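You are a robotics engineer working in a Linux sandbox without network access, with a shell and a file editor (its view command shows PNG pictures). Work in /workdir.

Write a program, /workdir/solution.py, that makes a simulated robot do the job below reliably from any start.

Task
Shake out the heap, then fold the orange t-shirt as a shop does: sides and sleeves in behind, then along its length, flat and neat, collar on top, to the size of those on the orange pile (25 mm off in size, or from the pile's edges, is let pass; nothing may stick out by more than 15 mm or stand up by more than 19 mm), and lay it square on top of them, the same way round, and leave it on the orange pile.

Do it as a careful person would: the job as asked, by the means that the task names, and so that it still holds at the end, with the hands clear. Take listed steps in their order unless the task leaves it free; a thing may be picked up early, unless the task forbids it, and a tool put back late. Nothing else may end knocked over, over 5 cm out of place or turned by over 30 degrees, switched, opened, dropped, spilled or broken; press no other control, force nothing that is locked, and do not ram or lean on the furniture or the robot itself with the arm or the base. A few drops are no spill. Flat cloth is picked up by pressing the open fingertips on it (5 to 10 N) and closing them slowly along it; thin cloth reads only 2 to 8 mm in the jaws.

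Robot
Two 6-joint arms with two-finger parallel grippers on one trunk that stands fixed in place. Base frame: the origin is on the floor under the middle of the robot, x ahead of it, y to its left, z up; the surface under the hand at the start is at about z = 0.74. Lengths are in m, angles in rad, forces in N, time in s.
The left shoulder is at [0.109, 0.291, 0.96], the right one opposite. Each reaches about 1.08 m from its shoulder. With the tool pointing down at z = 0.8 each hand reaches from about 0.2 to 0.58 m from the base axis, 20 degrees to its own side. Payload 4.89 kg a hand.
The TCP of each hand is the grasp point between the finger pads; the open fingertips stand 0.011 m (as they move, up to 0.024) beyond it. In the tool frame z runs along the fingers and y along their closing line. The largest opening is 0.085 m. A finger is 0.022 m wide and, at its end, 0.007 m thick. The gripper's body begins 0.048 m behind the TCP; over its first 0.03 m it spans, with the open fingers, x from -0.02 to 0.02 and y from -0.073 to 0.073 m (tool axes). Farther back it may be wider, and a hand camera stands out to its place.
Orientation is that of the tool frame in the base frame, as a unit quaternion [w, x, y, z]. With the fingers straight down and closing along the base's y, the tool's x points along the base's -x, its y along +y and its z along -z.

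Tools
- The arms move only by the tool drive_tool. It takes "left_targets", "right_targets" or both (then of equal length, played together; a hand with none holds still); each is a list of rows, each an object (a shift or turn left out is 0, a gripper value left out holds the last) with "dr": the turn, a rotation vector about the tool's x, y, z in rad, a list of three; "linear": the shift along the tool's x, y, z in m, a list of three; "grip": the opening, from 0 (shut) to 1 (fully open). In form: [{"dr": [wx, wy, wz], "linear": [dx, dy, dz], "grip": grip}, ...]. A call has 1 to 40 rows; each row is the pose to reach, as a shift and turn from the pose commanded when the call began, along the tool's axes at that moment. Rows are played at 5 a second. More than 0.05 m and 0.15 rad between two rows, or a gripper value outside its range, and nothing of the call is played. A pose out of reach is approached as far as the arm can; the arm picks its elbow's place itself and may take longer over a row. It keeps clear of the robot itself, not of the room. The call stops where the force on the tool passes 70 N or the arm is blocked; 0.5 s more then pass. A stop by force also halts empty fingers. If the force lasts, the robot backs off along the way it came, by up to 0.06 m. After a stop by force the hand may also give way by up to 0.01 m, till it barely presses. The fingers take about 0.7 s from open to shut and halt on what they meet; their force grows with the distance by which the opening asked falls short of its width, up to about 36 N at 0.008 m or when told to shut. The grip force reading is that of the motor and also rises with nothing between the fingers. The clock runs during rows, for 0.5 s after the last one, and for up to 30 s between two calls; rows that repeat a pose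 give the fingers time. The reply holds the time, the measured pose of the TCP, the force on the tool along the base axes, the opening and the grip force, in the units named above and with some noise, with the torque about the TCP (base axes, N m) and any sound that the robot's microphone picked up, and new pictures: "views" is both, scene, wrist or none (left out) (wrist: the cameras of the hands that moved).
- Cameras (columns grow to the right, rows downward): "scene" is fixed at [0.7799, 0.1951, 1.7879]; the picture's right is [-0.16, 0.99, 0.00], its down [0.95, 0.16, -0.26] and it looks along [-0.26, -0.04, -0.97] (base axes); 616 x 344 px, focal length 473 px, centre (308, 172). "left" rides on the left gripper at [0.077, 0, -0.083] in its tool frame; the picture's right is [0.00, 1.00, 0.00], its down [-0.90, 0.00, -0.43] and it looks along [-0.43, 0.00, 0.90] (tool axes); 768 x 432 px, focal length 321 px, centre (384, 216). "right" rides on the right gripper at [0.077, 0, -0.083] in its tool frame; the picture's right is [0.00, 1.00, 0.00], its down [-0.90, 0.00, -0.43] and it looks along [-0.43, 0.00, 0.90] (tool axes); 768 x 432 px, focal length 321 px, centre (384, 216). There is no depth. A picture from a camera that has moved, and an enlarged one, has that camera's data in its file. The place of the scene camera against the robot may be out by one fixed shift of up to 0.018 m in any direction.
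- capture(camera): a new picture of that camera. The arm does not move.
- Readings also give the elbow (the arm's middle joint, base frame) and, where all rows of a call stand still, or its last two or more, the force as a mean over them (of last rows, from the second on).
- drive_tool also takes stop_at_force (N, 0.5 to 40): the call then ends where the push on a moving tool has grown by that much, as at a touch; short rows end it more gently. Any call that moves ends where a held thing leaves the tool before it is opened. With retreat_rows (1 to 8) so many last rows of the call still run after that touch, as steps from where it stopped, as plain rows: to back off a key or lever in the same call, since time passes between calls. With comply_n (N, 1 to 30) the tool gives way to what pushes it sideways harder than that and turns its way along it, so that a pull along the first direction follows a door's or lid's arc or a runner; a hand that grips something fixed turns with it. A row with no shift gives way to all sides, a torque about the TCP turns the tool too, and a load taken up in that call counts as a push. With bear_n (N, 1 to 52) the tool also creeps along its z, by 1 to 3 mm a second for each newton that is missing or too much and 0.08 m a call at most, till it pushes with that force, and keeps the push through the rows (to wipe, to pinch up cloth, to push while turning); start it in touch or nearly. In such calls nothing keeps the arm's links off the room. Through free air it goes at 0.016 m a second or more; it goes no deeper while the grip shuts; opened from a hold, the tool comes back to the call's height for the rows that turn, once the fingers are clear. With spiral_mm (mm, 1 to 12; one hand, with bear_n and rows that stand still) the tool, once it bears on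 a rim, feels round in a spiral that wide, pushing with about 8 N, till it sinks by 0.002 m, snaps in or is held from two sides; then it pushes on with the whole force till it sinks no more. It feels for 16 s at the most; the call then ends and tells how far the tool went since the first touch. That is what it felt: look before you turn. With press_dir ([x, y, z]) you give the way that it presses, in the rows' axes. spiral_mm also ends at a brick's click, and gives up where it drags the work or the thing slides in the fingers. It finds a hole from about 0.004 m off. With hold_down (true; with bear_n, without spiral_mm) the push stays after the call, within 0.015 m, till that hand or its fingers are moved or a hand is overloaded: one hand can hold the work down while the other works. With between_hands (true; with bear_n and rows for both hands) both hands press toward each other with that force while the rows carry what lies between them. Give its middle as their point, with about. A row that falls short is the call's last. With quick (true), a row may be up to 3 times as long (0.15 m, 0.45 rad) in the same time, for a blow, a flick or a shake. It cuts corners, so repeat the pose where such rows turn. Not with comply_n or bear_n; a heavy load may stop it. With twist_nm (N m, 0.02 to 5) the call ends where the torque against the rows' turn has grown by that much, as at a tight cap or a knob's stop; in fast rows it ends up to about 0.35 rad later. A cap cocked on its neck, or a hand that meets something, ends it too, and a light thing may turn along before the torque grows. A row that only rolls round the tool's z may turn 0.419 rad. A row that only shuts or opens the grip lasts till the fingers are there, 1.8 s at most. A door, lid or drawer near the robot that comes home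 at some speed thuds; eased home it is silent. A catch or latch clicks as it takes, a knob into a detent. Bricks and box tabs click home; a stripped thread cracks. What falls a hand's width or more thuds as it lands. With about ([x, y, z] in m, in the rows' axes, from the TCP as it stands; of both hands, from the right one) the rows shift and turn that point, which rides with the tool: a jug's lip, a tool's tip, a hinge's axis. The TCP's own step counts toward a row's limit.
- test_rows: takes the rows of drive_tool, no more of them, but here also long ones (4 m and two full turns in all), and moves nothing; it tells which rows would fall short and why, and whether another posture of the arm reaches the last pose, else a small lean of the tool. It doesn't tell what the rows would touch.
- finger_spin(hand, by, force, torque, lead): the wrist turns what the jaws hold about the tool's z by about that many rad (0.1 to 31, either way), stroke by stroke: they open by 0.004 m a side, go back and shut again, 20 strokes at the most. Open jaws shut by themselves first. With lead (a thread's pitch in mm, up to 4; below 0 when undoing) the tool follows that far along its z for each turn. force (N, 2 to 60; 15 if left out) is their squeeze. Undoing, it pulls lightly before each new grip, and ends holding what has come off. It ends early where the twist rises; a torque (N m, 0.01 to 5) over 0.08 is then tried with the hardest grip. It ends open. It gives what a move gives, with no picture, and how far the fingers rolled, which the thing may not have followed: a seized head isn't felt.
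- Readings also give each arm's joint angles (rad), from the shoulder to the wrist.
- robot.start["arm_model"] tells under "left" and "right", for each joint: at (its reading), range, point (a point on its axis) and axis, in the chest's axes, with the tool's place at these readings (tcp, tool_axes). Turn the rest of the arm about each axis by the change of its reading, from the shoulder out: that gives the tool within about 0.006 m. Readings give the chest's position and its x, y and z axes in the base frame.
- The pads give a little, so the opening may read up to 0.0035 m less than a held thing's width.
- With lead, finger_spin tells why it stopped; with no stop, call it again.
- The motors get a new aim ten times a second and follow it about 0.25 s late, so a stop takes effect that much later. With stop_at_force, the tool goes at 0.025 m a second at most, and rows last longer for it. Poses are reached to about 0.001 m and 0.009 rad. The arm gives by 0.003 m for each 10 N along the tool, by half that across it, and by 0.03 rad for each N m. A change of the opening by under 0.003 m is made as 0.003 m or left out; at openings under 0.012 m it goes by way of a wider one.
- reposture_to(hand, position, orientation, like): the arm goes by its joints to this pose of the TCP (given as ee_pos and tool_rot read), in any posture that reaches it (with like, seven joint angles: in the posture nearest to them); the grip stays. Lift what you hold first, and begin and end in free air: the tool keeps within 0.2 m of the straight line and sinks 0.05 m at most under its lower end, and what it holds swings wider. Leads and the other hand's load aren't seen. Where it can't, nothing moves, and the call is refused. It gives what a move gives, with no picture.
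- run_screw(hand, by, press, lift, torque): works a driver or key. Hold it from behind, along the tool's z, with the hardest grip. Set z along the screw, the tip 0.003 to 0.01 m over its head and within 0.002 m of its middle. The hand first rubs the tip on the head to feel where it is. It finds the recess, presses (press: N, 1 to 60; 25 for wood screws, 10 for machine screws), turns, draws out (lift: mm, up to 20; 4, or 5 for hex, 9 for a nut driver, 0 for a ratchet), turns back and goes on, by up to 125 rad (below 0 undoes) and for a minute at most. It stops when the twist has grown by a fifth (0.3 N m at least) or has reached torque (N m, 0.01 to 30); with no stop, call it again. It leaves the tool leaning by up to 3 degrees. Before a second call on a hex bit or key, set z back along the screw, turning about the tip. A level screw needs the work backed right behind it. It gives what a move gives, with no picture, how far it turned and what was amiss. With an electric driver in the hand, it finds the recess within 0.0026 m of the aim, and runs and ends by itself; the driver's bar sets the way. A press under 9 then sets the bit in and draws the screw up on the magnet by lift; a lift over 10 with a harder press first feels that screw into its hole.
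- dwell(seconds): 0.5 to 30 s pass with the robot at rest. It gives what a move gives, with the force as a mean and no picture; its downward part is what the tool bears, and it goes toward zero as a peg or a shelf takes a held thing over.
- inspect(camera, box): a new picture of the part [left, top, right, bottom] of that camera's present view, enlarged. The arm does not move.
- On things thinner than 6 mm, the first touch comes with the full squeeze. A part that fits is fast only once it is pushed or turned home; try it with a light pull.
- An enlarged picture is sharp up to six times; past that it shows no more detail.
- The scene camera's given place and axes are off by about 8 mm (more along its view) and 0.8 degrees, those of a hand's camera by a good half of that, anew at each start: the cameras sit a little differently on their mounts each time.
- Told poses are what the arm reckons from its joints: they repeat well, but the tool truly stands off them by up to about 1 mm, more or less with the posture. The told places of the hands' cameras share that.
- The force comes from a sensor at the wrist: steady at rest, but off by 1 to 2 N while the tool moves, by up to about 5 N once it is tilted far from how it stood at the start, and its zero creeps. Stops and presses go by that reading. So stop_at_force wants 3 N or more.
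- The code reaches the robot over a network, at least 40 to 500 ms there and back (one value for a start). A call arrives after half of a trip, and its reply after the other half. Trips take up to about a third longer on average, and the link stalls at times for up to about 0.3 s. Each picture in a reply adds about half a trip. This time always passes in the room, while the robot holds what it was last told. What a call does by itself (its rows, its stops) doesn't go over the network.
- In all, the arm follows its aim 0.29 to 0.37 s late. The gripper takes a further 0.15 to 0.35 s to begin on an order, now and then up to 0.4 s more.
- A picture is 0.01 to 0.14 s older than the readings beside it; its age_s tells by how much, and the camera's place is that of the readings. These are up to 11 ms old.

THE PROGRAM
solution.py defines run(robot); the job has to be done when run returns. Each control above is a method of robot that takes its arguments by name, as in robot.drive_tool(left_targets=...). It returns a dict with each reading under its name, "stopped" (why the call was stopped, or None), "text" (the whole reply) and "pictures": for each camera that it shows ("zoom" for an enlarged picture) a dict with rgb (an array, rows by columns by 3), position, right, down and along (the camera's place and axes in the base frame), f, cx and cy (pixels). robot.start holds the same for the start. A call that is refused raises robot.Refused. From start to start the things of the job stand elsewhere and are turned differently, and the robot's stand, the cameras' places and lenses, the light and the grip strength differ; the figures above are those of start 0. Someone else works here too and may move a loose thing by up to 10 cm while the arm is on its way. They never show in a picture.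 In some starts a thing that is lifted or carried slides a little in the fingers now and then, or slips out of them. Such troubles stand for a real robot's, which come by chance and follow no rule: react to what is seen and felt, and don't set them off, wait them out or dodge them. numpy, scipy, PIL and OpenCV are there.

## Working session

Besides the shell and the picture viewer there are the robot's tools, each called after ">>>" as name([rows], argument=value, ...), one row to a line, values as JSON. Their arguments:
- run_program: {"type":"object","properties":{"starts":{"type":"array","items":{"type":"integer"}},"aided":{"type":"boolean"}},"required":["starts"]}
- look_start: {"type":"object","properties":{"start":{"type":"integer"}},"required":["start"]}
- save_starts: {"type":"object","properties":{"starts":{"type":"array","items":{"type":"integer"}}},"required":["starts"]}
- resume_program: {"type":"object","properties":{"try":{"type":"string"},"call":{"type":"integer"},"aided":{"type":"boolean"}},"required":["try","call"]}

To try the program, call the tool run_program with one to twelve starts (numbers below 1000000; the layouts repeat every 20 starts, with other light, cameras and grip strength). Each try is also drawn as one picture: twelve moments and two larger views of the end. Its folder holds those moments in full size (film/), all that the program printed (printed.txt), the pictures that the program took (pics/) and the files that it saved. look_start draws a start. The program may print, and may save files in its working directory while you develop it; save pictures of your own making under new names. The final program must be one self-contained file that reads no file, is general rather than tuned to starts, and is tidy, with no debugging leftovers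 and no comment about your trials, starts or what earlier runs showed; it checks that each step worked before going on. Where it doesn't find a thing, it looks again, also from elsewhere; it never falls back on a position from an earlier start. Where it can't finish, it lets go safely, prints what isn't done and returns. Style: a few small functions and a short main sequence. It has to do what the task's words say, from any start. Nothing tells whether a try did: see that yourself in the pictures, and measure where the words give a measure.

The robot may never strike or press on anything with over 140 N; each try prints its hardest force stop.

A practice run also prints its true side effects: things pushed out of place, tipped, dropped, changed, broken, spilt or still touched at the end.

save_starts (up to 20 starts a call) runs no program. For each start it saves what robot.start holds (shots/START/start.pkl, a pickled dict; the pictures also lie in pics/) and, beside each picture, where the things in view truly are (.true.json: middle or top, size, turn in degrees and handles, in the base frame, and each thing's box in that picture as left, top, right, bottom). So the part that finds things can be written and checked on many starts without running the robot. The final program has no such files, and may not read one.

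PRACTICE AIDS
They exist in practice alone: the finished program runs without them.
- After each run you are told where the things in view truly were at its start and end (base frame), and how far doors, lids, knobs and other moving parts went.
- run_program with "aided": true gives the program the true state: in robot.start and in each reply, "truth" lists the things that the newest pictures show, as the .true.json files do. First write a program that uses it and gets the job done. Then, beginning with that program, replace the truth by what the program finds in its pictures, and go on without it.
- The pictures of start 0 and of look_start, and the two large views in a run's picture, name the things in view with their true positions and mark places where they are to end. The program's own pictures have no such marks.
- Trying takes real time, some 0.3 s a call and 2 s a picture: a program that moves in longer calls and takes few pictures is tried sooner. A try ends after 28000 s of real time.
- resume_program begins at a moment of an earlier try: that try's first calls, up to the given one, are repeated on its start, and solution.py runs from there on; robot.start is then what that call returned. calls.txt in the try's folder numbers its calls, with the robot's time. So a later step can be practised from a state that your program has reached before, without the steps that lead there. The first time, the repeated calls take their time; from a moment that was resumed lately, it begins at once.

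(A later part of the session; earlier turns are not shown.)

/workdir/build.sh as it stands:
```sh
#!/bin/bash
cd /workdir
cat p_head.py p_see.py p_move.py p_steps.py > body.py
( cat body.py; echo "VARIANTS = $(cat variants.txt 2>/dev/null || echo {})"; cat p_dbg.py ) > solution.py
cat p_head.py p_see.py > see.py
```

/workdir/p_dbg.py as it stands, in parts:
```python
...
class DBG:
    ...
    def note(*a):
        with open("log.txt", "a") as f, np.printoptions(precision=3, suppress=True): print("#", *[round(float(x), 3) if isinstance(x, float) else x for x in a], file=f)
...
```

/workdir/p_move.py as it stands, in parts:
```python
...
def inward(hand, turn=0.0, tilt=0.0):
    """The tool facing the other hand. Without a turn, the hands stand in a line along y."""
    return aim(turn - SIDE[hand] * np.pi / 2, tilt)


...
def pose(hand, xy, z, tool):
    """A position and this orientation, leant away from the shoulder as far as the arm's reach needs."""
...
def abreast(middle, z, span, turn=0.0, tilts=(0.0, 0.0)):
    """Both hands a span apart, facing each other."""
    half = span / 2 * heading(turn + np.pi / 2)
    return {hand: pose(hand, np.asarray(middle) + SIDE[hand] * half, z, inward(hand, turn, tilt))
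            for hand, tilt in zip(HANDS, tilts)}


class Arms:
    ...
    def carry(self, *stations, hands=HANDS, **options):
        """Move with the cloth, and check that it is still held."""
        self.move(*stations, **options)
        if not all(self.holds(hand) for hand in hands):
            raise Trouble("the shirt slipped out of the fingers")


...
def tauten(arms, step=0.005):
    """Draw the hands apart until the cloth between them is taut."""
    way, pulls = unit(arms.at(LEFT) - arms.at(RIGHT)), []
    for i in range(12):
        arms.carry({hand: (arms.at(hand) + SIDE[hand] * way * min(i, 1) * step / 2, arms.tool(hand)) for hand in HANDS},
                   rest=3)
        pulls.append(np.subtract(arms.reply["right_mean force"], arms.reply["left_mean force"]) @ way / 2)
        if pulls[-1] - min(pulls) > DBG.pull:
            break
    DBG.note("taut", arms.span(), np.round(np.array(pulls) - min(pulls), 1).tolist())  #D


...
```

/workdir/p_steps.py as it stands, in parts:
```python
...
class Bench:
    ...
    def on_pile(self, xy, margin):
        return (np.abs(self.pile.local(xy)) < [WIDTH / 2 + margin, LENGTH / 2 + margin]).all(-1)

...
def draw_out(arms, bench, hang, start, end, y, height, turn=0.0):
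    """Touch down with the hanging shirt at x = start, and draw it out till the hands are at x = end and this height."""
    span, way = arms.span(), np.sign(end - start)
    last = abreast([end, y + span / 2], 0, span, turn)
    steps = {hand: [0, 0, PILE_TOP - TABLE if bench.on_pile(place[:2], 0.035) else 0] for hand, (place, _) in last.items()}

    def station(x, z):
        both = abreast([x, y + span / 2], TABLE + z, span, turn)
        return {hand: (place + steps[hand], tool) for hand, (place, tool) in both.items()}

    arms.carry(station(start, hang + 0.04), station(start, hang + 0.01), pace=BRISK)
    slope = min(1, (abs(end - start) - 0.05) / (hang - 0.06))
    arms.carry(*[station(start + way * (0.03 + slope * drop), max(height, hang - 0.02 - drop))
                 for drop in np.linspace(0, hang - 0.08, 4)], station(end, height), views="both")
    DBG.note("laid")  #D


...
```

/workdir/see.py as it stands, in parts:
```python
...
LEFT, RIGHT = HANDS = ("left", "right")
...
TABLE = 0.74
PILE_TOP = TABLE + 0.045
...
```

```bash
cd /workdir && cat p_dbg.py && cat mock2.py && cat variants.txt && cat tags.py && cat fin.py
```

```text
# ---- development only
import time, traceback
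class DBG:
    style, span, pull, ajar, over, exp, n, t0 = 1, 0.13, 2.5, 0.0, 0.008, 0, 0, time.time()
    TABLE = VARIANTS
    def begin(robot):
        key = "%.4f" % robot.start["left_ee_pos"][0] + "%.3f" % robot.start["pictures"]["scene"]["position"][0]
        for k, v in DBG.TABLE.get(key, {}).items(): setattr(DBG, k, v)
        DBG.note("variant", key, DBG.TABLE.get(key))
    def note(*a):
        with open("log.txt", "a") as f, np.printoptions(precision=3, suppress=True): print("#", *[round(float(x), 3) if isinstance(x, float) else x for x in a], file=f)
    def truth(reply):
        for t in reply.get("truth") or []:
            if t["name"] == "orange t-shirt":
                with open("log.txt", "a") as f: print("      own", t["own_corners"], "neck", t["neck"], "top", t["top_z"], "corners", t["corners"], file=f)
    def call(arms):
        r = arms.reply
        with open("log.txt", "a") as f:
            print("[%.0f t=%.1f]" % (time.time() - DBG.t0, r["t"]), *["%s %s F%s g%.1f/%.0f" % (h[0], np.round(r[h + "_ee_pos"], 3).tolist(), r[h + "_ft_force"], 1000 * r[h + "_finger_gap"], r[h + "_finger_force"]) for h in HANDS], r["stopped"] or "", "PIC" if r.get("pictures") else "", r["text"][:300] if "short" in r["text"] or "reach" in r["text"] else "", file=f)
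        DBG.truth(r)
    def save(cloth):
        DBG.n += 1; cv2.imwrite("chart%02d.png" % DBG.n, np.uint8(128 + 100 * cloth)[::-1, ::-1]); DBG.note("chart", DBG.n)
    def limit(arms, t):
        if arms.reply["t"] > t: raise Trouble("dev time limit")
    def stereo(arms, hand, c, z, name):
        for dx, dy in ((-.06, 0), (0, .06), (.06, 0), (0, -.06)):
            arms.move({hand: (np.r_[c[0] + dx, c[1] + dy + SIDE[hand] * 0.02, z + 0.3], inward(hand))}, pace=FREE, grips={hand: 1}, rest=2, views="wrist")
            DBG.note(name)
    def views(arms, bench, name):
        c = bench.pile.origin
        bench.look_down({LEFT: c + [0, 0.1], RIGHT: (0.62, -0.3)}); DBG.note(name)
        DBG.stereo(arms, LEFT, c, PILE_TOP, name + " views")
        arms.move({RIGHT: (np.r_[c - [0, 0.36], 0.84], aim(np.pi / 2, 1.1))}, pace=FREE, rest=2, views="wrist"); DBG.note(name + " side")
        arms.move({RIGHT: (np.r_[c - [0, 0.36], 1.05], inward(RIGHT))}, pace=FREE)
    def finish(arms, bench):
        DBG.views(arms, bench, "final")
        pile = bench.pile
        along = lambda v, z, span: abreast(pile([0, v - LENGTH / 2]), PILE_TOP + z, span, pile.angle - np.pi, (0.1, 0.28))
        arms.move(along(0.2, 0.2, 0.3), along(0.2, 0.12, 0.13), pace=FREE, grips=dict.fromkeys(HANDS, 0))
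        if DBG.exp == 0:
            for v, span in ((LENGTH - 0.025, 0.13), (LENGTH - 0.025, 0.22), (0.2, 0.13), (0.1, 0.13)):
                arms.move(along(v, 0.08, span), along(v, 0.045, span))
                arms.move(arms.shifted(HANDS, 0), rest=3, bear_n=8)
                arms.move(arms.shifted(HANDS, [0, 0, 0.05]))
        else:
            for v in (0.26, 0.13):
                arms.move(along(v, 0.08, 0.13), along(v, 0.045, 0.13))
                z = 0.045
                arms.play([along(v, z, 0.13)] * 3 + [along(v, z, 0.13 + 0.008 * i) for i in range(1, 5)], bear_n=3)
                arms.move(arms.shifted(HANDS, [0, 0, 0.05]))
        arms.move(arms.shifted(HANDS, [0, 0, 0.1]))
        DBG.views(arms, bench, "after")
_run = run
def run(robot):
    try: _run(robot)
    except Exception:
        DBG.note(traceback.format_exc()); print(traceback.format_exc()[-200:])
import pickle, numpy as np, json, copy, inspect, cv2, os, sys
from kin import *
from clear import clearance
import solution as P
from solution import Frame, HALF, mirrored, heading, angle_of
RES=.002; ORG=np.array([0.,-1.])
def px(p): return np.int32(np.round((np.asarray(p)-ORG)/RES))[...,::-1]
ORANGE=(185,105,55)
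class Mock:
    class Refused(Exception): pass
    def __init__(s,n,lengths,classes):
        s.start=pickle.load(open(f'shots/{n}/start.pkl','rb')); T=json.load(open(f'shots/{n}/pics/000_scene.true.json'))['things']
        s.pile=Frame(T[0]['top'][:2],np.radians(T[0]['yaw']+270)); s.lengths=list(lengths); s.classes=list(classes)
        s.st={k:v for k,v in copy.deepcopy(s.start).items() if k!='pictures'}; s.q={h:np.array(s.start[h+'_joint angles'])[J] for h in K}; s.n=0; s.rel={}; s.minc=(9,)
    def shirt(s,im,F,poly,logo=True):
        cv2.fillPoly(im,[px(F(poly))],ORANGE)
        if logo:
            cv2.circle(im,tuple(map(int,px(F([0,.182])))),17,(240,235,220),4); cv2.line(im,tuple(map(int,px(F([-.085,.26])))),tuple(map(int,px(F([.085,.26])))),(240,235,220),7)
    def pics(s):
        st=[f.function for f in inspect.stack()]; pos={h:np.array(s.st[h+'_ee_pos']) for h in K}
        im=np.zeros((700,1000,3),np.uint8); im[:]=(110,70,40); im[175:575,234:845]=(205,168,105)
        top=np.zeros_like(im); box=np.array([[1,-1],[1,1],[-1,1],[-1,-1]])*[.143,.186]; cv2.fillPoly(top,[px(s.pile(box))],ORANGE)
        full=np.vstack([HALF,mirrored(HALF)]); hang=None
        if 'hang_up' in st: 
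            if 'picture' in st: hang=(max(pos.values(),key=lambda p:p[2]),s.lengths.pop(0))
        elif 'catch_lowest' in st:
            h=max(pos,key=lambda h:pos[h][2]+.1*(s.st[h+'_finger_gap']<.02)); sg=P.SIDE[h]
            cv2.fillPoly(im,[px([[.55,-.12+sg*.02],[.62,-.12+sg*.2],[.48,-.12+sg*.2]])],ORANGE)
        elif 'shake_out' in st and 'survey' in st:
            right,up=s.classes.pop(0); L,R=pos['left'][:2],s.rel['right'][:2]; away=L[0]>.7
            hem,tip=(L,R) if right else (R,L); m=(1 if right else -1)*(-1 if away else 1)
            a=np.array([-.35,.2]); b=np.array([.23,.65]); F0=Frame([0,0],0,m); ang=angle_of(hem-tip)-angle_of(F0(b-a)); F0=Frame([0,0],ang,m)
            F=Frame((hem+tip)/2-F0((a+b)/2),ang,m); s.shirt(im,F,np.vstack([HALF[:9],mirrored(HALF[:6])]),up)
        elif 'fold_near_side' in st:
            L,R=s.rel['left'][:2],s.rel['right'][:2]; m=1 if L[0]>.7 else -1; ang=angle_of(L-R)+m*.12; F=Frame(R-Frame([0,0],ang)([m*.18,.08]),ang)
            poly=full.copy(); poly[:,0]=m*np.minimum(m*poly[:,0],.18+.09*poly[:,1]); s.shirt(im,F,poly)
        elif 'fold_far_side' in st or 'fold_onto_pile' in st:
            m=-1 if 'fold_far_side' in st else 1; L,R=s.rel['left'][:2],s.rel['right'][:2]; ang=angle_of(L-R); F=Frame(R-Frame([0,0],ang)([m*.12,.068]),ang)
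            poly=full.copy(); poly[:,0]=np.clip(poly[:,0],-.138,.138 if m>0 else 1); s.shirt(im,F,poly)
        elif 'check_pile' in st:
            c=(s.rel['left']+s.rel['right'])[:2]/2; F=Frame(c-s.pile.axes[1]*.35,s.pile.angle); poly=np.clip(full,[-.14,0],[.14,.372]); s.shirt(top,F,poly)
        else: cv2.circle(im,tuple(map(int,px([.61,-.11]))),50,ORANGE,-1)
        out={}
        for h in K:
            p,R,_,_=K[h].fk(s.q[h]); c=dict(position=p+R@[.077,0,-.083],right=R[:,1],down=R@unit([-.9,0,-.43]),along=R@unit([-.43,0,.9]),f=321.,cx=384.,cy=216.)
            v,u=np.mgrid[:432,:768]+.5; d=c['along']+((u-384)/321)[...,None]*c['right']+((v-216)/321)[...,None]*c['down']
            rgb=np.full((432,768,3),130,np.uint8)
            for z,tex in ((.74,im),(.785,top)):
                t=(z-c['position'][2])/np.minimum(d[...,2],-1e-6); xy=np.float32((c['position'][:2]+t[...,None]*d[...,:2]-ORG)/RES).clip(-9,3000)
                w=cv2.remap(tex,xy[...,1],xy[...,0],cv2.INTER_NEAREST); k=w.any(-1); rgb[k]=w[k]
            if hang:
                import geo; q=hang[0]+np.array([[0,0,-hang[1]],[.05,0,-hang[1]+.1],[.05,0,-.2],[-.05,0,-.2],[-.05,0,-hang[1]+.1]])
                if ((q-c['position'])@c['along']>.05).all(): cv2.fillPoly(rgb,[np.int32(geo.project(c,q))],ORANGE)
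            out[h]=dict(c,rgb=rgb)
        return out
    def capture(s,camera): return {'pictures':s.pics()}
    def drive_tool(s,views='none',quick=False,**kw):
        s.n+=1; fn='>'.join(f.function for f in inspect.stack()[1:-2][::-1] if f.function not in('run','play','move','carry','<module>','go'))
        rows={h:kw[h+'_targets'] for h in K if h+'_targets' in kw}; n=len(next(iter(rows.values()))); assert n<=40
        base={h:K[h].fk(s.q[h])[:2] for h in rows}; last={h:(np.zeros(3),Rot.identity()) for h in rows}; worst=dict.fromkeys(rows,0); dq=dict.fromkeys(rows,0); cl=(9,)
        for i in range(n):
            for h in rows:
                r=rows[h][i]; l=np.array(r['linear']); d=Rot.from_rotvec(r['dr']); m=3 if quick else 1; p0,R0=base[h]
                assert np.linalg.norm(l-last[h][0])<=.05*m and (last[h][1].inv()*d).magnitude()<=.15*m,(fn,h,l-last[h][0],(last[h][1].inv()*d).magnitude())
                last[h]=l,d; q,e=K[h].ik(p0+R0@l,R0@d.as_matrix(),s.q[h]); worst[h]=max(worst[h],e); dq[h]=max(dq[h],np.abs(q-s.q[h]).max()); s.q[h]=q
                if 'grip' in r:
                    assert 0<=r['grip']<=1
                    if r['grip']>.1 and s.st[h+'_finger_gap']<.01: s.rel[h]=np.array(s.st[h+'_ee_pos'])
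                    s.st[h+'_finger_gap']=max(.003,.085*r['grip'])
            cl=min(cl,clearance(s.q['left'],s.q['right']))
        for h in rows:
            p,R,_,_=K[h].fk(s.q[h]); s.st[h+'_ee_pos']=np.round(p,4).tolist(); x,y,z,w=Rot.from_matrix(R).as_quat(); s.st[h+'_tool_rot']=[w,x,y,z]
            if worst[h]>.002 or dq[h]>.6: print('  call',s.n,fn,h,'short %.3f dq %.2f'%(worst[h],dq[h]),np.round(p,2),np.round(s.q[h],2))
        if cl[0]<.035: print('  call',s.n,fn,'clearance',cl)
        s.pull=getattr(s,'pull',0)+1 if 'tauten' in fn else 0; w=unit(np.subtract(s.st['left_ee_pos'],s.st['right_ee_pos'])); s.st['left_mean force']=-w*s.pull; s.st['right_mean force']=w*s.pull
        s.st['t']+=n*.2+.8; return dict(copy.deepcopy(s.st),pictures=s.pics() if views!='none' else {})
def go(n,lengths,classes):
    if os.path.exists('log.txt'): os.remove('log.txt')
    m=Mock(n,lengths,classes); P.run(m); print(n,'t',round(m.st['t']),'calls',m.n)
    if os.path.exists('log.txt'): print(''.join(l for l in open('log.txt') if l.startswith(('# TROUB','# final','# pile')+(('# diag','# front','# fold','# near','# strip','# bench') if '-v' in sys.argv else ()))))
if __name__=='__main__':
    go(27,[.42,.74],[(1,1)]); go(39,[.6,.72,.74],[(0,0),(1,1)]); go(22,[.52,.6,.7,.74],[(1,0),(1,1)]); go(35,[.42,.74],[(1,1)]); go(18,[.42,.74],[(1,1)])
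{'0.55100.796': {'style': 0, 'span': 0.13, 'peel': 1}, '0.48720.730': {'style': 1, 'span': 0.17, 'peel': 1}, '0.53080.876': {'style': 2, 'span': 0.21, 'peel': 1}, '0.64290.260': {'style': 0, 'span': 0.17, 'peel': 0}, '0.49080.880': {'style': 1, 'span': 0.21, 'peel': 0}, '0.59560.561': {'style': 2, 'span': 0.13, 'peel': 0}, '0.47090.855': {'style': 0, 'span': 0.21, 'peel': 1}, '0.65430.774': {'style': 1, 'span': 0.13, 'peel': 1}, '0.61430.406': {'style': 2, 'span': 0.17, 'peel': 1}, '0.52890.580': {'style': 0, 'span': 0.17, 'peel': 1}, '0.59340.458': {'style': 1, 'span': 0.17, 'peel': 0}, '0.60520.845': {'style': 2, 'span': 0.17, 'peel': 0}}import sys,glob,os,re,json
from geo import *; from montage import *
from st import runs,sets
def tags(r):
    """note name -> list of call numbers (last call with pictures before the note)"""
    n=0; last=0; T={}; own={}; S=[int(x) for x in sets(r)]+[999]*9
    for l in open(r+'/log.txt'):
        if l.startswith('['):
            if 'PIC' in l: n+=1; last=S[n]
        elif l.startswith('# hang ') or l.startswith('# captured'):
            n+=1; last=S[n]; T.setdefault('hang',[]).append(last)
        elif l.startswith('#'):
            k=' '.join(re.match(r'#\s*([A-Za-z ]*)',l).group(1).split())
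            T.setdefault(k,[]).append(last)
        elif l.startswith('      own'): own[last]=l.strip()
    return T,own
def top(r,n,cams=('left','right'),x0=.3,x1=1.1,y0=-.62,y1=.3,res=.002,z=.745,grid=True):
    im=None
    for c in cams:
        f=f'{r}/pics/{n:03d}_{c}.png'
        if not os.path.exists(f): continue
        p=loadpic(f); t=topdown(p,x0=x0,x1=x1,y0=y0,y1=y1,res=res,grid=False,z=z)
        Y=y1-res*np.arange(t.shape[1]); d=np.abs(Y-p['position'][1])[None,:]+9*(t.max(2)<1)
        if im is None: im,best=t,d
        else: k=d<best; im[k]=t[k]; best=np.minimum(d,best)
    if im is not None and grid:
        for x in np.arange(np.ceil(x0*10+.01)/10,x1,.1): im[int((x1-x)/res),::6]=255
        for y in np.arange(np.ceil(y0*10+.01)/10,y1,.1): im[::6,int((y1-y)/res)]=255
    return im
def raw(r,n,c,s=.5):
    f=f'{r}/pics/{n:03d}_{c}.png'
    if not os.path.exists(f): return None
    im=cv2.imread(f); return cv2.resize(im,(int(768*s),int(432*s)),interpolation=cv2.INTER_AREA)
if __name__=='__main__':
    # python tags.py RUN starts|all cols  tag:index:cam[:scale] ...   (cam 'top' for top-down)
    pre,which,cols=sys.argv[1],sys.argv[2],int(sys.argv[3]); ims=[];lab=[]
    for r in runs(pre):
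        s=r.split('start')[1]
        if which!='all' and s not in which.split(','): continue
        T,_=tags(r)
        for spec in sys.argv[4:]:
            t,i,c,*sc=spec.split(':'); t=t.replace('_',' ')
            L=T.get(t,[]); idx=range(len(L)) if i=='*' else [int(i)]
            for j in idx:
                if j>=len(L) or j<-len(L): continue
                im=top(r,L[j],res=float(sc[0]) if sc else .002) if c=='top' else raw(r,L[j],c,float(sc[0]) if sc else .5)
                if im is not None: ims.append(im); lab.append(f'{s} {t} {L[j]}')
    montage(ims,cols,'v/a.png',labels=lab)
import sys
from tags import *
ims=[];lab=[]
for r in runs(sys.argv[1]):
    s=r.split('start')[1]
    if len(sys.argv)>2 and s not in sys.argv[2].split(','): continue
    T,own=tags(r)
    if 'final' not in T: continue
    n=T['final'][-1]; m=int(sets(r)[-1])
    pl=[l for l in open(r+'/log.txt') if l.startswith('# pile')][0].replace('[',' ').replace(']',' ').split()
    c=np.array(pl[2:4],float); a=np.radians(float(pl[4])+270)
    res=.0012; x1,y1=c+.26
    im=top(r,n,cams=('left',),x0=x1-.52,x1=x1,y0=y1-.52,y1=y1,res=res,z=.80,grid=False)
    ax=np.array([[np.sin(a),-np.cos(a)],[np.cos(a),np.sin(a)]])
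    for mg,col in((0,(0,255,0)),(.025,(255,255,0))):
        box=c+np.array([[1,1],[1,-1],[-1,-1],[-1,1]])*[.143+mg,.186+mg]@ax
        cv2.polylines(im,[np.int32(np.stack([(y1-box[:,1])/res,(x1-box[:,0])/res],1))],True,col,1)
    side=cv2.imread(f'{r}/pics/{m:03d}_right.png')[::-1,::-1]; side=cv2.resize(side[130:330,170:600],(433,200))
    obl=cv2.resize(cv2.imread(f'{r}/pics/{m:03d}_left.png')[:380,130:640],(433,322))
    ims.append(np.vstack([im[:433,:433],side,obl])); lab.append(s+' top '+own.get(n,'top ?').split('top')[-1].split()[0])
montage(ims,4,'v/a.png',labels=lab)
```

```bash
cd /workdir && python - <<'E'
s=open('p_steps.py').read()
old=s[s.index("    last = abreast([end, y + span / 2], 0, span, turn)"):s.index("    arms.carry(station(start, hang + 0.04)")]
new='''    last = abreast([end, y + span / 2], TABLE, span, turn)
    floor = {hand: PILE_TOP if bench.on_pile(place[:2], 0.035) else TABLE for hand, (place, _) in last.items()}

    def station(x, z):
        return {hand: pose(hand, place, max(TABLE + z, floor[hand] + min(z, height)), inward(hand, turn))
                for hand, (place, _) in abreast([x, y + span / 2], TABLE, span, turn).items()}

'''
s=s.replace(old,new)
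open('p_steps.py','w').write(s)
s=open('p_move.py').read()
s=s.replace('''        pulls.append(np.subtract(arms.reply["right_mean force"], arms.reply["left_mean force"]) @ way / 2)
''','''        if i == 0: DBG.note("keys", [k for k in arms.reply if "force" in k])  #D
        force = {hand: arms.reply.get(hand + "_mean force", arms.reply[hand + "_ft_force"]) for hand in HANDS}
        pulls.append(np.subtract(force[RIGHT], force[LEFT]) @ way / 2)
''')
open('p_move.py','w').write(s)
import pickle
V={}
plan={27:dict(style=1,span=.13,pull=2,over=.008,exp=0),31:dict(style=2,span=.13,pull=4,over=.02,exp=1),35:dict(style=0,span=.15,pull=4,over=.008,exp=0,ajar=.05),
36:dict(style=1,span=.15,pull=2,over=.02,exp=1),37:dict(style=2,span=.13,pull=2,over=.008,exp=0,ajar=.05),7:dict(style=1,span=.13,pull=4,over=.02,exp=1,ajar=.05),
11:dict(style=0,span=.13,pull=2,over=.02,exp=1),15:dict(style=2,span=.15,pull=2,over=.02,exp=0),16:dict(style=1,span=.13,pull=4,over=.008,exp=0),17:dict(style=2,span=.15,pull=4,over=.008,exp=1),
20:dict(style=1,span=.13,pull=3,over=.014,exp=0),23:dict(style=1,span=.13,pull=3,over=.014,exp=1)}
for n,v in plan.items():
    st=pickle.load(open(f'shots/{n}/start.pkl','rb'))
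    V["%.4f"%st["left_ee_pos"][0]+"%.3f"%st["pictures"]["scene"]["position"][0]]=v
print(len(V)); open('variants.txt','w').write(repr(V))
E
./build.sh && python mock2.py -v 2>&1 | tail -80; rm -f chart*.png
```

```text
12
# fold line 0.142 0.132 [0.142 0.07 ] [0.132 0.635] [ 0.72  -0.426] [0.71  0.139] 0.785
# strip views
# strip views
# strip views
# strip views
# front [ 0.591 -0.506] 91.513
# strip [0.277 0.277 0.278] 0.0 91.139
# final
# final views
# final views
# final views
# final views
# final side

  call 25 shake_out>hang_between right short 0.000 dq 0.75 [ 0.56 -0.48  1.26] [-0.38  0.02  1.25  1.27  1.57 -1.95]
  call 42 shake_out>hang_between right short 0.000 dq 0.74 [ 0.56 -0.52  1.26] [-0.46  0.04  1.23  1.27  1.57 -2.03]
22 t 279 calls 130
# pile [0.581 0.293] -81.96 0.786
# bench 0.35 -0.532
# diag 1.0 142.217 1 False [0.371 0.231]
# diag 1.0 142.158 1 True [0.371 0.211]
# front [ 0.716 -0.552] 90.983
# fold line -0.14 -0.137 [-0.14   0.069] [-0.137  0.635] [ 0.575 -0.485] [0.569 0.081] 0.74
# front [ 0.584 -0.552] 89.985
# fold line 0.141 0.131 [0.141 0.068] [0.131 0.635] [ 0.726 -0.484] [0.716 0.083] 0.74
# strip views
# strip views
# strip views
# strip views
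# front [ 0.597 -0.564] 91.487
# strip [0.277 0.277 0.277] 0.0 91.185
# final
# final views
# final views
# final views
# final views
# final side

35 t 231 calls 114
# pile [0.587 0.216] -94.957 0.725
# bench 0.35 -0.532
# diag 1.0 142.215 1 True [0.371 0.133]
# front [ 0.716 -0.522] 90.921
# fold line -0.14 -0.137 [-0.14   0.068] [-0.137  0.635] [ 0.575 -0.456] [0.569 0.111] 0.785
# front [ 0.537 -0.522] 90.02
# fold line 0.141 0.132 [0.141 0.068] [0.132 0.635] [ 0.678 -0.454] [0.669 0.113] 0.785
# strip views
# strip views
# strip views
# strip views
# front [ 0.551 -0.537] 91.811
# strip [0.277 0.277 0.277] 0.0 90.965
# final
# final views
# final views
# final views
# final views
# final side

18 t 230 calls 114
# pile [0.586 0.278] -101.119 0.783
# bench 0.35 -0.532
# diag 1.0 142.223 1 True [0.371 0.188]
# front [ 0.717 -0.466] 91.172
# fold line -0.14 -0.135 [-0.14   0.069] [-0.135  0.635] [ 0.576 -0.4  ] [0.569 0.166] 0.785
# front [ 0.521 -0.466] 90.0
# fold line 0.142 0.132 [0.142 0.068] [0.132 0.635] [ 0.663 -0.398] [0.653 0.169] 0.785
# strip views
# strip views
# strip views
# strip views
# front [ 0.534 -0.482] 91.736
# strip [0.277 0.277 0.277] 0.0 90.993
# final
# final views
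# final views
# final views
# final views
# final side
```

```bash
cd /workdir && python mock2.py 2>&1 | grep -v "^# final" | head -40; rm -f chart*.png
```

```text
  call 68 fold_onto_pile>pinch clearance (np.float64(0.034), 'w2', 'w2')
  call 69 fold_onto_pile>pinch clearance (np.float64(0.034), 'w2', 'w2')
  call 70 fold_onto_pile clearance (np.float64(0.034), 'w2', 'w2')
  call 71 fold_onto_pile>tauten clearance (np.float64(0.034), 'w2', 'w2')
27 t 219 calls 106
# pile [0.577 0.345] -84.175 0.786

  call 35 shake_out>hang_between right short 0.000 dq 0.74 [ 0.56 -0.61  1.26] [-0.62  0.1   1.16  1.26  1.57 -2.19]
  call 85 fold_onto_pile>pinch clearance (np.float64(0.032), 'w2', 'w2')
  call 86 fold_onto_pile>pinch clearance (np.float64(0.032), 'w2', 'w2')
  call 87 fold_onto_pile clearance (np.float64(0.032), 'w2', 'w2')
  call 88 fold_onto_pile>tauten clearance (np.float64(0.032), 'w2', 'w2')
  call 89 fold_onto_pile>tauten clearance (np.float64(0.034), 'w2', 'w2')
39 t 261 calls 123
# pile [0.585 0.203] -71.944 0.762

  call 25 shake_out>hang_between right short 0.000 dq 0.75 [ 0.56 -0.48  1.26] [-0.38  0.02  1.25  1.27  1.57 -1.95]
  call 42 shake_out>hang_between right short 0.000 dq 0.74 [ 0.56 -0.52  1.26] [-0.46  0.04  1.23  1.27  1.57 -2.03]
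22 t 279 calls 130
# pile [0.581 0.293] -81.96 0.786

35 t 231 calls 114
# pile [0.587 0.216] -94.957 0.725

18 t 230 calls 114
# pile [0.586 0.278] -101.119 0.783
```

>>> run_program(starts=[27,31,35,36,37,7,11,15,16,17,20,23], aided=true)

```text
start 27: the program ran to its end; ended at 272 s after 128 calls; force stops 0; side effects: none; picture: runs/009_start27/film.png
truly, at the start (base frame, m): orange pile top [0.584, 0.347, 0.79], turned -84.0 degrees; orange t-shirt middle [0.616, -0.133, 0.784], its own corners (two of the hem, then the upper outer ends) [[0.71, -0.125, 0.743], [0.606, -0.151, 0.742], [0.697, -0.007, 0.752], [0.685, -0.192, 0.741]], the middle of its top edge [0.507, -0.101, 0.744], 12% lying open; folded orange t-shirt middle [0.578, 0.342, 0.775], turned -83.0 degrees; folded orange t-shirt middle [0.592, 0.355, 0.755], turned -85.0 degrees; shirt board middle [0.584, 0.347, 0.743], turned -84.0 degrees; polishing cloth middle [0.715, 0.607, 0.759], its own corners [[0.86, 0.567, 0.741], [0.738, 0.556, 0.741], [0.621, 0.708, 0.758], [0.714, 0.569, 0.782]], 23% lying open
truly, at the end (base frame, m): orange pile top [0.583, 0.347, 0.79], turned -84.0 degrees; orange t-shirt middle [0.573, 0.356, 0.797], its own corners (two of the hem, then the upper outer ends) [[0.672, 0.516, 0.75], [0.707, 0.278, 0.8], [0.637, 0.351, 0.79], [0.701, 0.51, 0.762]], the middle of its top edge [0.747, 0.341, 0.787], 31% lying open; folded orange t-shirt middle [0.577, 0.342, 0.775], turned -83.0 degrees; folded orange t-shirt middle [0.592, 0.355, 0.755], turned -85.0 degrees; shirt board middle [0.583, 0.347, 0.743], turned -84.0 degrees

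start 31: the program ran to its end; ended at 310 s after 133 calls; force stops 0; side effects: none; picture: runs/009_start31/film.png
truly, at the start (base frame, m): orange pile top [0.558, 0.331, 0.79], turned -89.0 degrees; orange t-shirt middle [0.616, -0.132, 0.784], its own corners (two of the hem, then the upper outer ends) [[0.71, -0.124, 0.743], [0.606, -0.151, 0.742], [0.697, -0.007, 0.752], [0.685, -0.192, 0.741]], the middle of its top edge [0.507, -0.101, 0.744], 12% lying open; folded orange t-shirt middle [0.551, 0.327, 0.775], turned -87.0 degrees; folded orange t-shirt middle [0.567, 0.334, 0.755], turned -90.0 degrees; shirt board middle [0.558, 0.331, 0.743], turned -89.0 degrees
truly, at the end (base frame, m): orange pile top [0.558, 0.331, 0.79], turned -89.0 degrees; orange t-shirt middle [0.548, 0.329, 0.794], its own corners (two of the hem, then the upper outer ends) [[0.664, 0.423, 0.796], [0.655, 0.257, 0.787], [0.665, 0.302, 0.787], [0.648, 0.373, 0.792]], the middle of its top edge [0.741, 0.338, 0.776], 34% lying open; folded orange t-shirt middle [0.546, 0.341, 0.775], turned -83.0 degrees; shirt board middle [0.558, 0.331, 0.743], turned -89.0 degrees

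start 35: the program ran to its end; ended at 285 s after 138 calls; force stops 0; side effects: none; picture: runs/009_start35/film.png
truly, at the start (base frame, m): orange pile top [0.577, 0.22, 0.79], turned -95.0 degrees; orange t-shirt middle [0.616, -0.133, 0.784], its own corners (two of the hem, then the upper outer ends) [[0.71, -0.125, 0.743], [0.606, -0.151, 0.742], [0.697, -0.007, 0.752], [0.685, -0.192, 0.741]], the middle of its top edge [0.507, -0.101, 0.744], 12% lying open; folded orange t-shirt middle [0.57, 0.217, 0.775], turned -94.0 degrees; folded orange t-shirt middle [0.587, 0.215, 0.755], turned -96.0 degrees; shirt board middle [0.577, 0.22, 0.743], turned -95.0 degrees
truly, at the end (base frame, m): orange pile top [0.577, 0.22, 0.79], turned -95.0 degrees; orange t-shirt middle [0.586, 0.219, 0.795], its own corners (two of the hem, then the upper outer ends) [[0.661, 0.317, 0.787], [0.654, 0.108, 0.796], [0.661, 0.15, 0.802], [0.693, 0.314, 0.789]], the middle of its top edge [0.797, 0.171, 0.765], 36% lying open; folded orange t-shirt middle [0.57, 0.217, 0.775], turned -94.0 degrees; folded orange t-shirt middle [0.586, 0.215, 0.755], turned -96.0 degrees; shirt board middle [0.577, 0.22, 0.743], turned -95.0 degrees

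start 36: the program ran to its end; ended at 282 s after 124 calls; force stops 0; side effects: none; picture: runs/009_start36/film.png
truly, at the start (base frame, m): orange pile top [0.572, 0.356, 0.79], turned -94.0 degrees; orange t-shirt middle [0.616, -0.133, 0.784], its own corners (two of the hem, then the upper outer ends) [[0.71, -0.125, 0.743], [0.606, -0.151, 0.742], [0.697, -0.007, 0.752], [0.685, -0.192, 0.741]], the middle of its top edge [0.507, -0.101, 0.744], 12% lying open; folded orange t-shirt middle [0.565, 0.352, 0.775], turned -93.0 degrees; folded orange t-shirt middle [0.582, 0.351, 0.755], turned -96.0 degrees; shirt board middle [0.572, 0.356, 0.743], turned -94.0 degrees; polishing cloth middle [0.715, 0.607, 0.759], its own corners [[0.86, 0.567, 0.741], [0.738, 0.556, 0.741], [0.621, 0.708, 0.758], [0.714, 0.569, 0.782]], 23% lying open
truly, at the end (base frame, m): orange pile top [0.572, 0.356, 0.79], turned -94.0 degrees; orange t-shirt middle [0.585, 0.327, 0.799], its own corners (two of the hem, then the upper outer ends) [[0.674, 0.407, 0.787], [0.658, 0.238, 0.791], [0.732, 0.292, 0.786], [0.701, 0.408, 0.802]], the middle of its top edge [0.762, 0.285, 0.769], 32% lying open; folded orange t-shirt middle [0.565, 0.352, 0.775], turned -93.0 degrees; folded orange t-shirt middle [0.582, 0.351, 0.755], turned -96.0 degrees; shirt board middle [0.572, 0.356, 0.743], turned -94.0 degrees

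start 37: the program ran to its end; ended at 319 s after 128 calls; force stops 0; side effects: none; picture: runs/009_start37/film.png
truly, at the start (base frame, m): orange pile top [0.567, 0.266, 0.79], turned -90.0 degrees; orange t-shirt middle [0.616, -0.133, 0.784], its own corners (two of the hem, then the upper outer ends) [[0.71, -0.125, 0.743], [0.606, -0.151, 0.742], [0.697, -0.007, 0.752], [0.685, -0.192, 0.741]], the middle of its top edge [0.507, -0.101, 0.744], 12% lying open; folded orange t-shirt middle [0.561, 0.262, 0.775], turned -89.0 degrees; folded orange t-shirt middle [0.578, 0.267, 0.755], turned -92.0 degrees; shirt board middle [0.567, 0.266, 0.743], turned -90.0 degrees; polishing cloth middle [0.715, 0.607, 0.759], its own corners [[0.86, 0.567, 0.741], [0.738, 0.556, 0.741], [0.621, 0.708, 0.758], [0.714, 0.569, 0.782]], 23% lying open
truly, at the end (base frame, m): orange pile top [0.567, 0.266, 0.79], turned -90.0 degrees; orange t-shirt middle [0.552, 0.287, 0.796], its own corners (two of the hem, then the upper outer ends) [[0.664, 0.424, 0.779], [0.659, 0.187, 0.792], [0.65, 0.252, 0.79], [0.707, 0.407, 0.781]], the middle of its top edge [0.734, 0.266, 0.787], 33% lying open; folded orange t-shirt middle [0.561, 0.267, 0.775], turned -87.0 degrees; folded orange t-shirt middle [0.578, 0.272, 0.755], turned -91.0 degrees; shirt board middle [0.567, 0.266, 0.743], turned -90.0 degrees

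start 7: the program ran to its end; ended at 89 s after 40 calls; force stops 0; side effects: ts shirt is still touched; picture: runs/009_start7/film.png
truly, at the start (base frame, m): orange pile top [0.583, 0.347, 0.79], turned -84.0 degrees; orange t-shirt middle [0.616, -0.132, 0.784], its own corners (two of the hem, then the upper outer ends) [[0.71, -0.124, 0.743], [0.606, -0.151, 0.742], [0.697, -0.007, 0.752], [0.685, -0.192, 0.741]], the middle of its top edge [0.507, -0.101, 0.744], 12% lying open; folded orange t-shirt middle [0.577, 0.342, 0.775], turned -83.0 degrees; folded orange t-shirt middle [0.592, 0.355, 0.755], turned -85.0 degrees; shirt board middle [0.583, 0.347, 0.743], turned -84.0 degrees
truly, at the end (base frame, m): orange pile top [0.583, 0.347, 0.79], turned -84.0 degrees; orange t-shirt middle [0.592, 0.094, 0.952], its own corners (two of the hem, then the upper outer ends) [[0.582, 0.128, 1.301], [0.55, 0.21, 0.949], [0.578, -0.052, 0.748], [0.699, 0.178, 0.848]], the middle of its top edge [0.617, -0.03, 0.77], 11% lying open
The shirt is not folded.

start 11: the program ran to its end; ended at 297 s after 121 calls; force stops 0; side effects: none; picture: runs/009_start11/film.png
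truly, at the start (base frame, m): orange pile top [0.558, 0.331, 0.79], turned -89.0 degrees; orange t-shirt middle [0.616, -0.133, 0.784], its own corners (two of the hem, then the upper outer ends) [[0.71, -0.125, 0.743], [0.606, -0.151, 0.742], [0.697, -0.007, 0.752], [0.685, -0.192, 0.741]], the middle of its top edge [0.507, -0.101, 0.744], 12% lying open; folded orange t-shirt middle [0.551, 0.327, 0.775], turned -87.0 degrees; folded orange t-shirt middle [0.567, 0.334, 0.755], turned -90.0 degrees; shirt board middle [0.558, 0.331, 0.743], turned -89.0 degrees; polishing cloth middle [0.715, 0.607, 0.759], its own corners [[0.86, 0.567, 0.741], [0.738, 0.556, 0.741], [0.621, 0.708, 0.758], [0.714, 0.569, 0.782]], 23% lying open
truly, at the end (base frame, m): orange pile top [0.558, 0.331, 0.79], turned -89.0 degrees; orange t-shirt middle [0.553, 0.339, 0.797], its own corners (two of the hem, then the upper outer ends) [[0.674, 0.48, 0.78], [0.655, 0.286, 0.798], [0.65, 0.314, 0.792], [0.702, 0.412, 0.786]], the middle of its top edge [0.741, 0.338, 0.784], 32% lying open; folded orange t-shirt middle [0.552, 0.328, 0.775], turned -87.0 degrees; folded orange t-shirt middle [0.567, 0.335, 0.755], turned -90.0 degrees; shirt board middle [0.558, 0.331, 0.743], turned -89.0 degrees

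start 15: the program ran to its end; ended at 309 s after 139 calls; force stops 0; side effects: none; picture: runs/009_start15/film.png
truly, at the start (base frame, m): orange pile top [0.577, 0.22, 0.79], turned -95.0 degrees; orange t-shirt middle [0.616, -0.133, 0.784], its own corners (two of the hem, then the upper outer ends) [[0.71, -0.125, 0.743], [0.606, -0.151, 0.742], [0.697, -0.007, 0.752], [0.685, -0.192, 0.741]], the middle of its top edge [0.507, -0.101, 0.744], 12% lying open; folded orange t-shirt middle [0.57, 0.217, 0.775], turned -94.0 degrees; folded orange t-shirt middle [0.587, 0.215, 0.755], turned -96.0 degrees; shirt board middle [0.577, 0.22, 0.743], turned -95.0 degrees
truly, at the end (base frame, m): orange pile top [0.577, 0.22, 0.79], turned -95.0 degrees; orange t-shirt middle [0.61, 0.221, 0.798], its own corners (two of the hem, then the upper outer ends) [[0.632, 0.293, 0.797], [0.654, 0.114, 0.788], [0.695, 0.068, 0.786], [0.688, 0.25, 0.812]], the middle of its top edge [0.775, 0.221, 0.772], 35% lying open; folded orange t-shirt middle [0.57, 0.216, 0.775], turned -94.0 degrees; folded orange t-shirt middle [0.586, 0.215, 0.755], turned -96.0 degrees; shirt board middle [0.577, 0.22, 0.743], turned -95.0 degrees

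start 16: the program ran to its end; ended at 295 s after 137 calls; force stops 0; side effects: none; picture: runs/009_start16/film.png
truly, at the start (base frame, m): orange pile top [0.572, 0.356, 0.79], turned -94.0 degrees; orange t-shirt middle [0.616, -0.133, 0.784], its own corners (two of the hem, then the upper outer ends) [[0.71, -0.125, 0.743], [0.606, -0.151, 0.742], [0.697, -0.007, 0.752], [0.685, -0.192, 0.741]], the middle of its top edge [0.507, -0.101, 0.744], 12% lying open; folded orange t-shirt middle [0.565, 0.352, 0.775], turned -93.0 degrees; folded orange t-shirt middle [0.582, 0.351, 0.755], turned -96.0 degrees; shirt board middle [0.572, 0.356, 0.743], turned -94.0 degrees; polishing cloth middle [0.715, 0.607, 0.759], its own corners [[0.86, 0.567, 0.741], [0.738, 0.556, 0.741], [0.621, 0.708, 0.758], [0.714, 0.569, 0.782]], 23% lying open
truly, at the end (base frame, m): orange pile top [0.595, 0.341, 0.79], turned -89.0 degrees; orange t-shirt middle [0.594, 0.336, 0.799], its own corners (two of the hem, then the upper outer ends) [[0.666, 0.386, 0.787], [0.635, 0.241, 0.789], [0.667, 0.276, 0.786], [0.709, 0.435, 0.786]], the middle of its top edge [0.805, 0.313, 0.787], 34% lying open; folded orange t-shirt middle [0.589, 0.337, 0.775], turned -88.0 degrees; folded orange t-shirt middle [0.605, 0.343, 0.755], turned -90.0 degrees; shirt board middle [0.595, 0.341, 0.743], turned -89.0 degrees

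start 17: the program ran to its end; ended at 266 s after 134 calls; force stops 0; side effects: none; picture: runs/009_start17/film.png
truly, at the start (base frame, m): orange pile top [0.567, 0.266, 0.79], turned -90.0 degrees; orange t-shirt middle [0.616, -0.133, 0.784], its own corners (two of the hem, then the upper outer ends) [[0.71, -0.125, 0.743], [0.606, -0.151, 0.742], [0.697, -0.007, 0.752], [0.685, -0.192, 0.741]], the middle of its top edge [0.507, -0.101, 0.744], 12% lying open; folded orange t-shirt middle [0.561, 0.262, 0.775], turned -89.0 degrees; folded orange t-shirt middle [0.578, 0.267, 0.755], turned -92.0 degrees; shirt board middle [0.567, 0.266, 0.743], turned -90.0 degrees; polishing cloth middle [0.715, 0.607, 0.759], its own corners [[0.86, 0.567, 0.741], [0.738, 0.556, 0.741], [0.621, 0.708, 0.758], [0.714, 0.569, 0.782]], 23% lying open
truly, at the end (base frame, m): orange pile top [0.567, 0.266, 0.79], turned -90.0 degrees; orange t-shirt middle [0.556, 0.226, 0.8], its own corners (two of the hem, then the upper outer ends) [[0.606, 0.225, 0.787], [0.568, 0.136, 0.8], [0.681, 0.181, 0.787], [0.697, 0.314, 0.787]], the middle of its top edge [0.763, 0.206, 0.787], 30% lying open; folded orange t-shirt middle [0.561, 0.262, 0.775], turned -89.0 degrees; folded orange t-shirt middle [0.578, 0.267, 0.755], turned -92.0 degrees; shirt board middle [0.567, 0.266, 0.743], turned -90.0 degrees

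start 20: the program ran to its end; ended at 130 s after 47 calls; force stops 0; side effects: ts shirt is still touched; picture: runs/009_start20/film.png
truly, at the start (base frame, m): orange pile top [0.593, 0.326, 0.79], turned -97.0 degrees; orange t-shirt middle [0.6, -0.112, 0.794], its own corners (two of the hem, then the upper outer ends) [[0.518, -0.073, 0.742], [0.543, -0.09, 0.742], [0.512, -0.16, 0.766], [0.523, -0.153, 0.741]], the middle of its top edge [0.63, -0.121, 0.827], 10% lying open; folded orange t-shirt middle [0.586, 0.323, 0.775], turned -96.0 degrees; folded orange t-shirt middle [0.602, 0.32, 0.755], turned -98.0 degrees; shirt board middle [0.593, 0.326, 0.743], turned -97.0 degrees; polishing cloth middle [0.715, 0.607, 0.759], its own corners [[0.86, 0.567, 0.741], [0.738, 0.556, 0.741], [0.621, 0.708, 0.758], [0.714, 0.569, 0.782]], 23% lying open
truly, at the end (base frame, m): orange pile top [0.593, 0.326, 0.79], turned -97.0 degrees; orange t-shirt middle [0.487, -0.22, 0.751], its own corners (two of the hem, then the upper outer ends) [[0.718, -0.025, 0.743], [0.382, 0.198, 0.851], [0.678, -0.213, 0.743], [0.61, -0.535, 0.748]], the middle of its top edge [0.419, -0.492, 0.746], 57% lying open; folded orange t-shirt middle [0.586, 0.323, 0.775], turned -96.0 degrees; folded orange t-shirt middle [0.602, 0.32, 0.755], turned -98.0 degrees; shirt board middle [0.593, 0.326, 0.743], turned -97.0 degrees
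The shirt is not folded.

start 23: the program ran to its end; ended at 378 s after 182 calls; force stops 0; side effects: none; picture: runs/009_start23/film.png
truly, at the start (base frame, m): orange pile top [0.578, 0.222, 0.79], turned -83.0 degrees; orange t-shirt middle [0.6, -0.112, 0.794], its own corners (two of the hem, then the upper outer ends) [[0.518, -0.073, 0.742], [0.543, -0.09, 0.742], [0.512, -0.16, 0.766], [0.523, -0.153, 0.741]], the middle of its top edge [0.63, -0.121, 0.827], 10% lying open; folded orange t-shirt middle [0.572, 0.217, 0.775], turned -81.0 degrees; folded orange t-shirt middle [0.586, 0.232, 0.755], turned -84.0 degrees; shirt board middle [0.578, 0.222, 0.743], turned -83.0 degrees
truly, at the end (base frame, m): orange pile top [0.578, 0.222, 0.79], turned -83.0 degrees; orange t-shirt middle [0.6, 0.249, 0.8], its own corners (two of the hem, then the upper outer ends) [[0.638, 0.328, 0.787], [0.73, 0.151, 0.791], [0.761, 0.191, 0.783], [0.672, 0.283, 0.8]], the middle of its top edge [0.766, 0.336, 0.758], 32% lying open; folded orange t-shirt middle [0.572, 0.217, 0.775], turned -81.0 degrees; folded orange t-shirt middle [0.586, 0.232, 0.755], turned -84.0 degrees; shirt board middle [0.578, 0.222, 0.743], turned -83.0 degrees
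```

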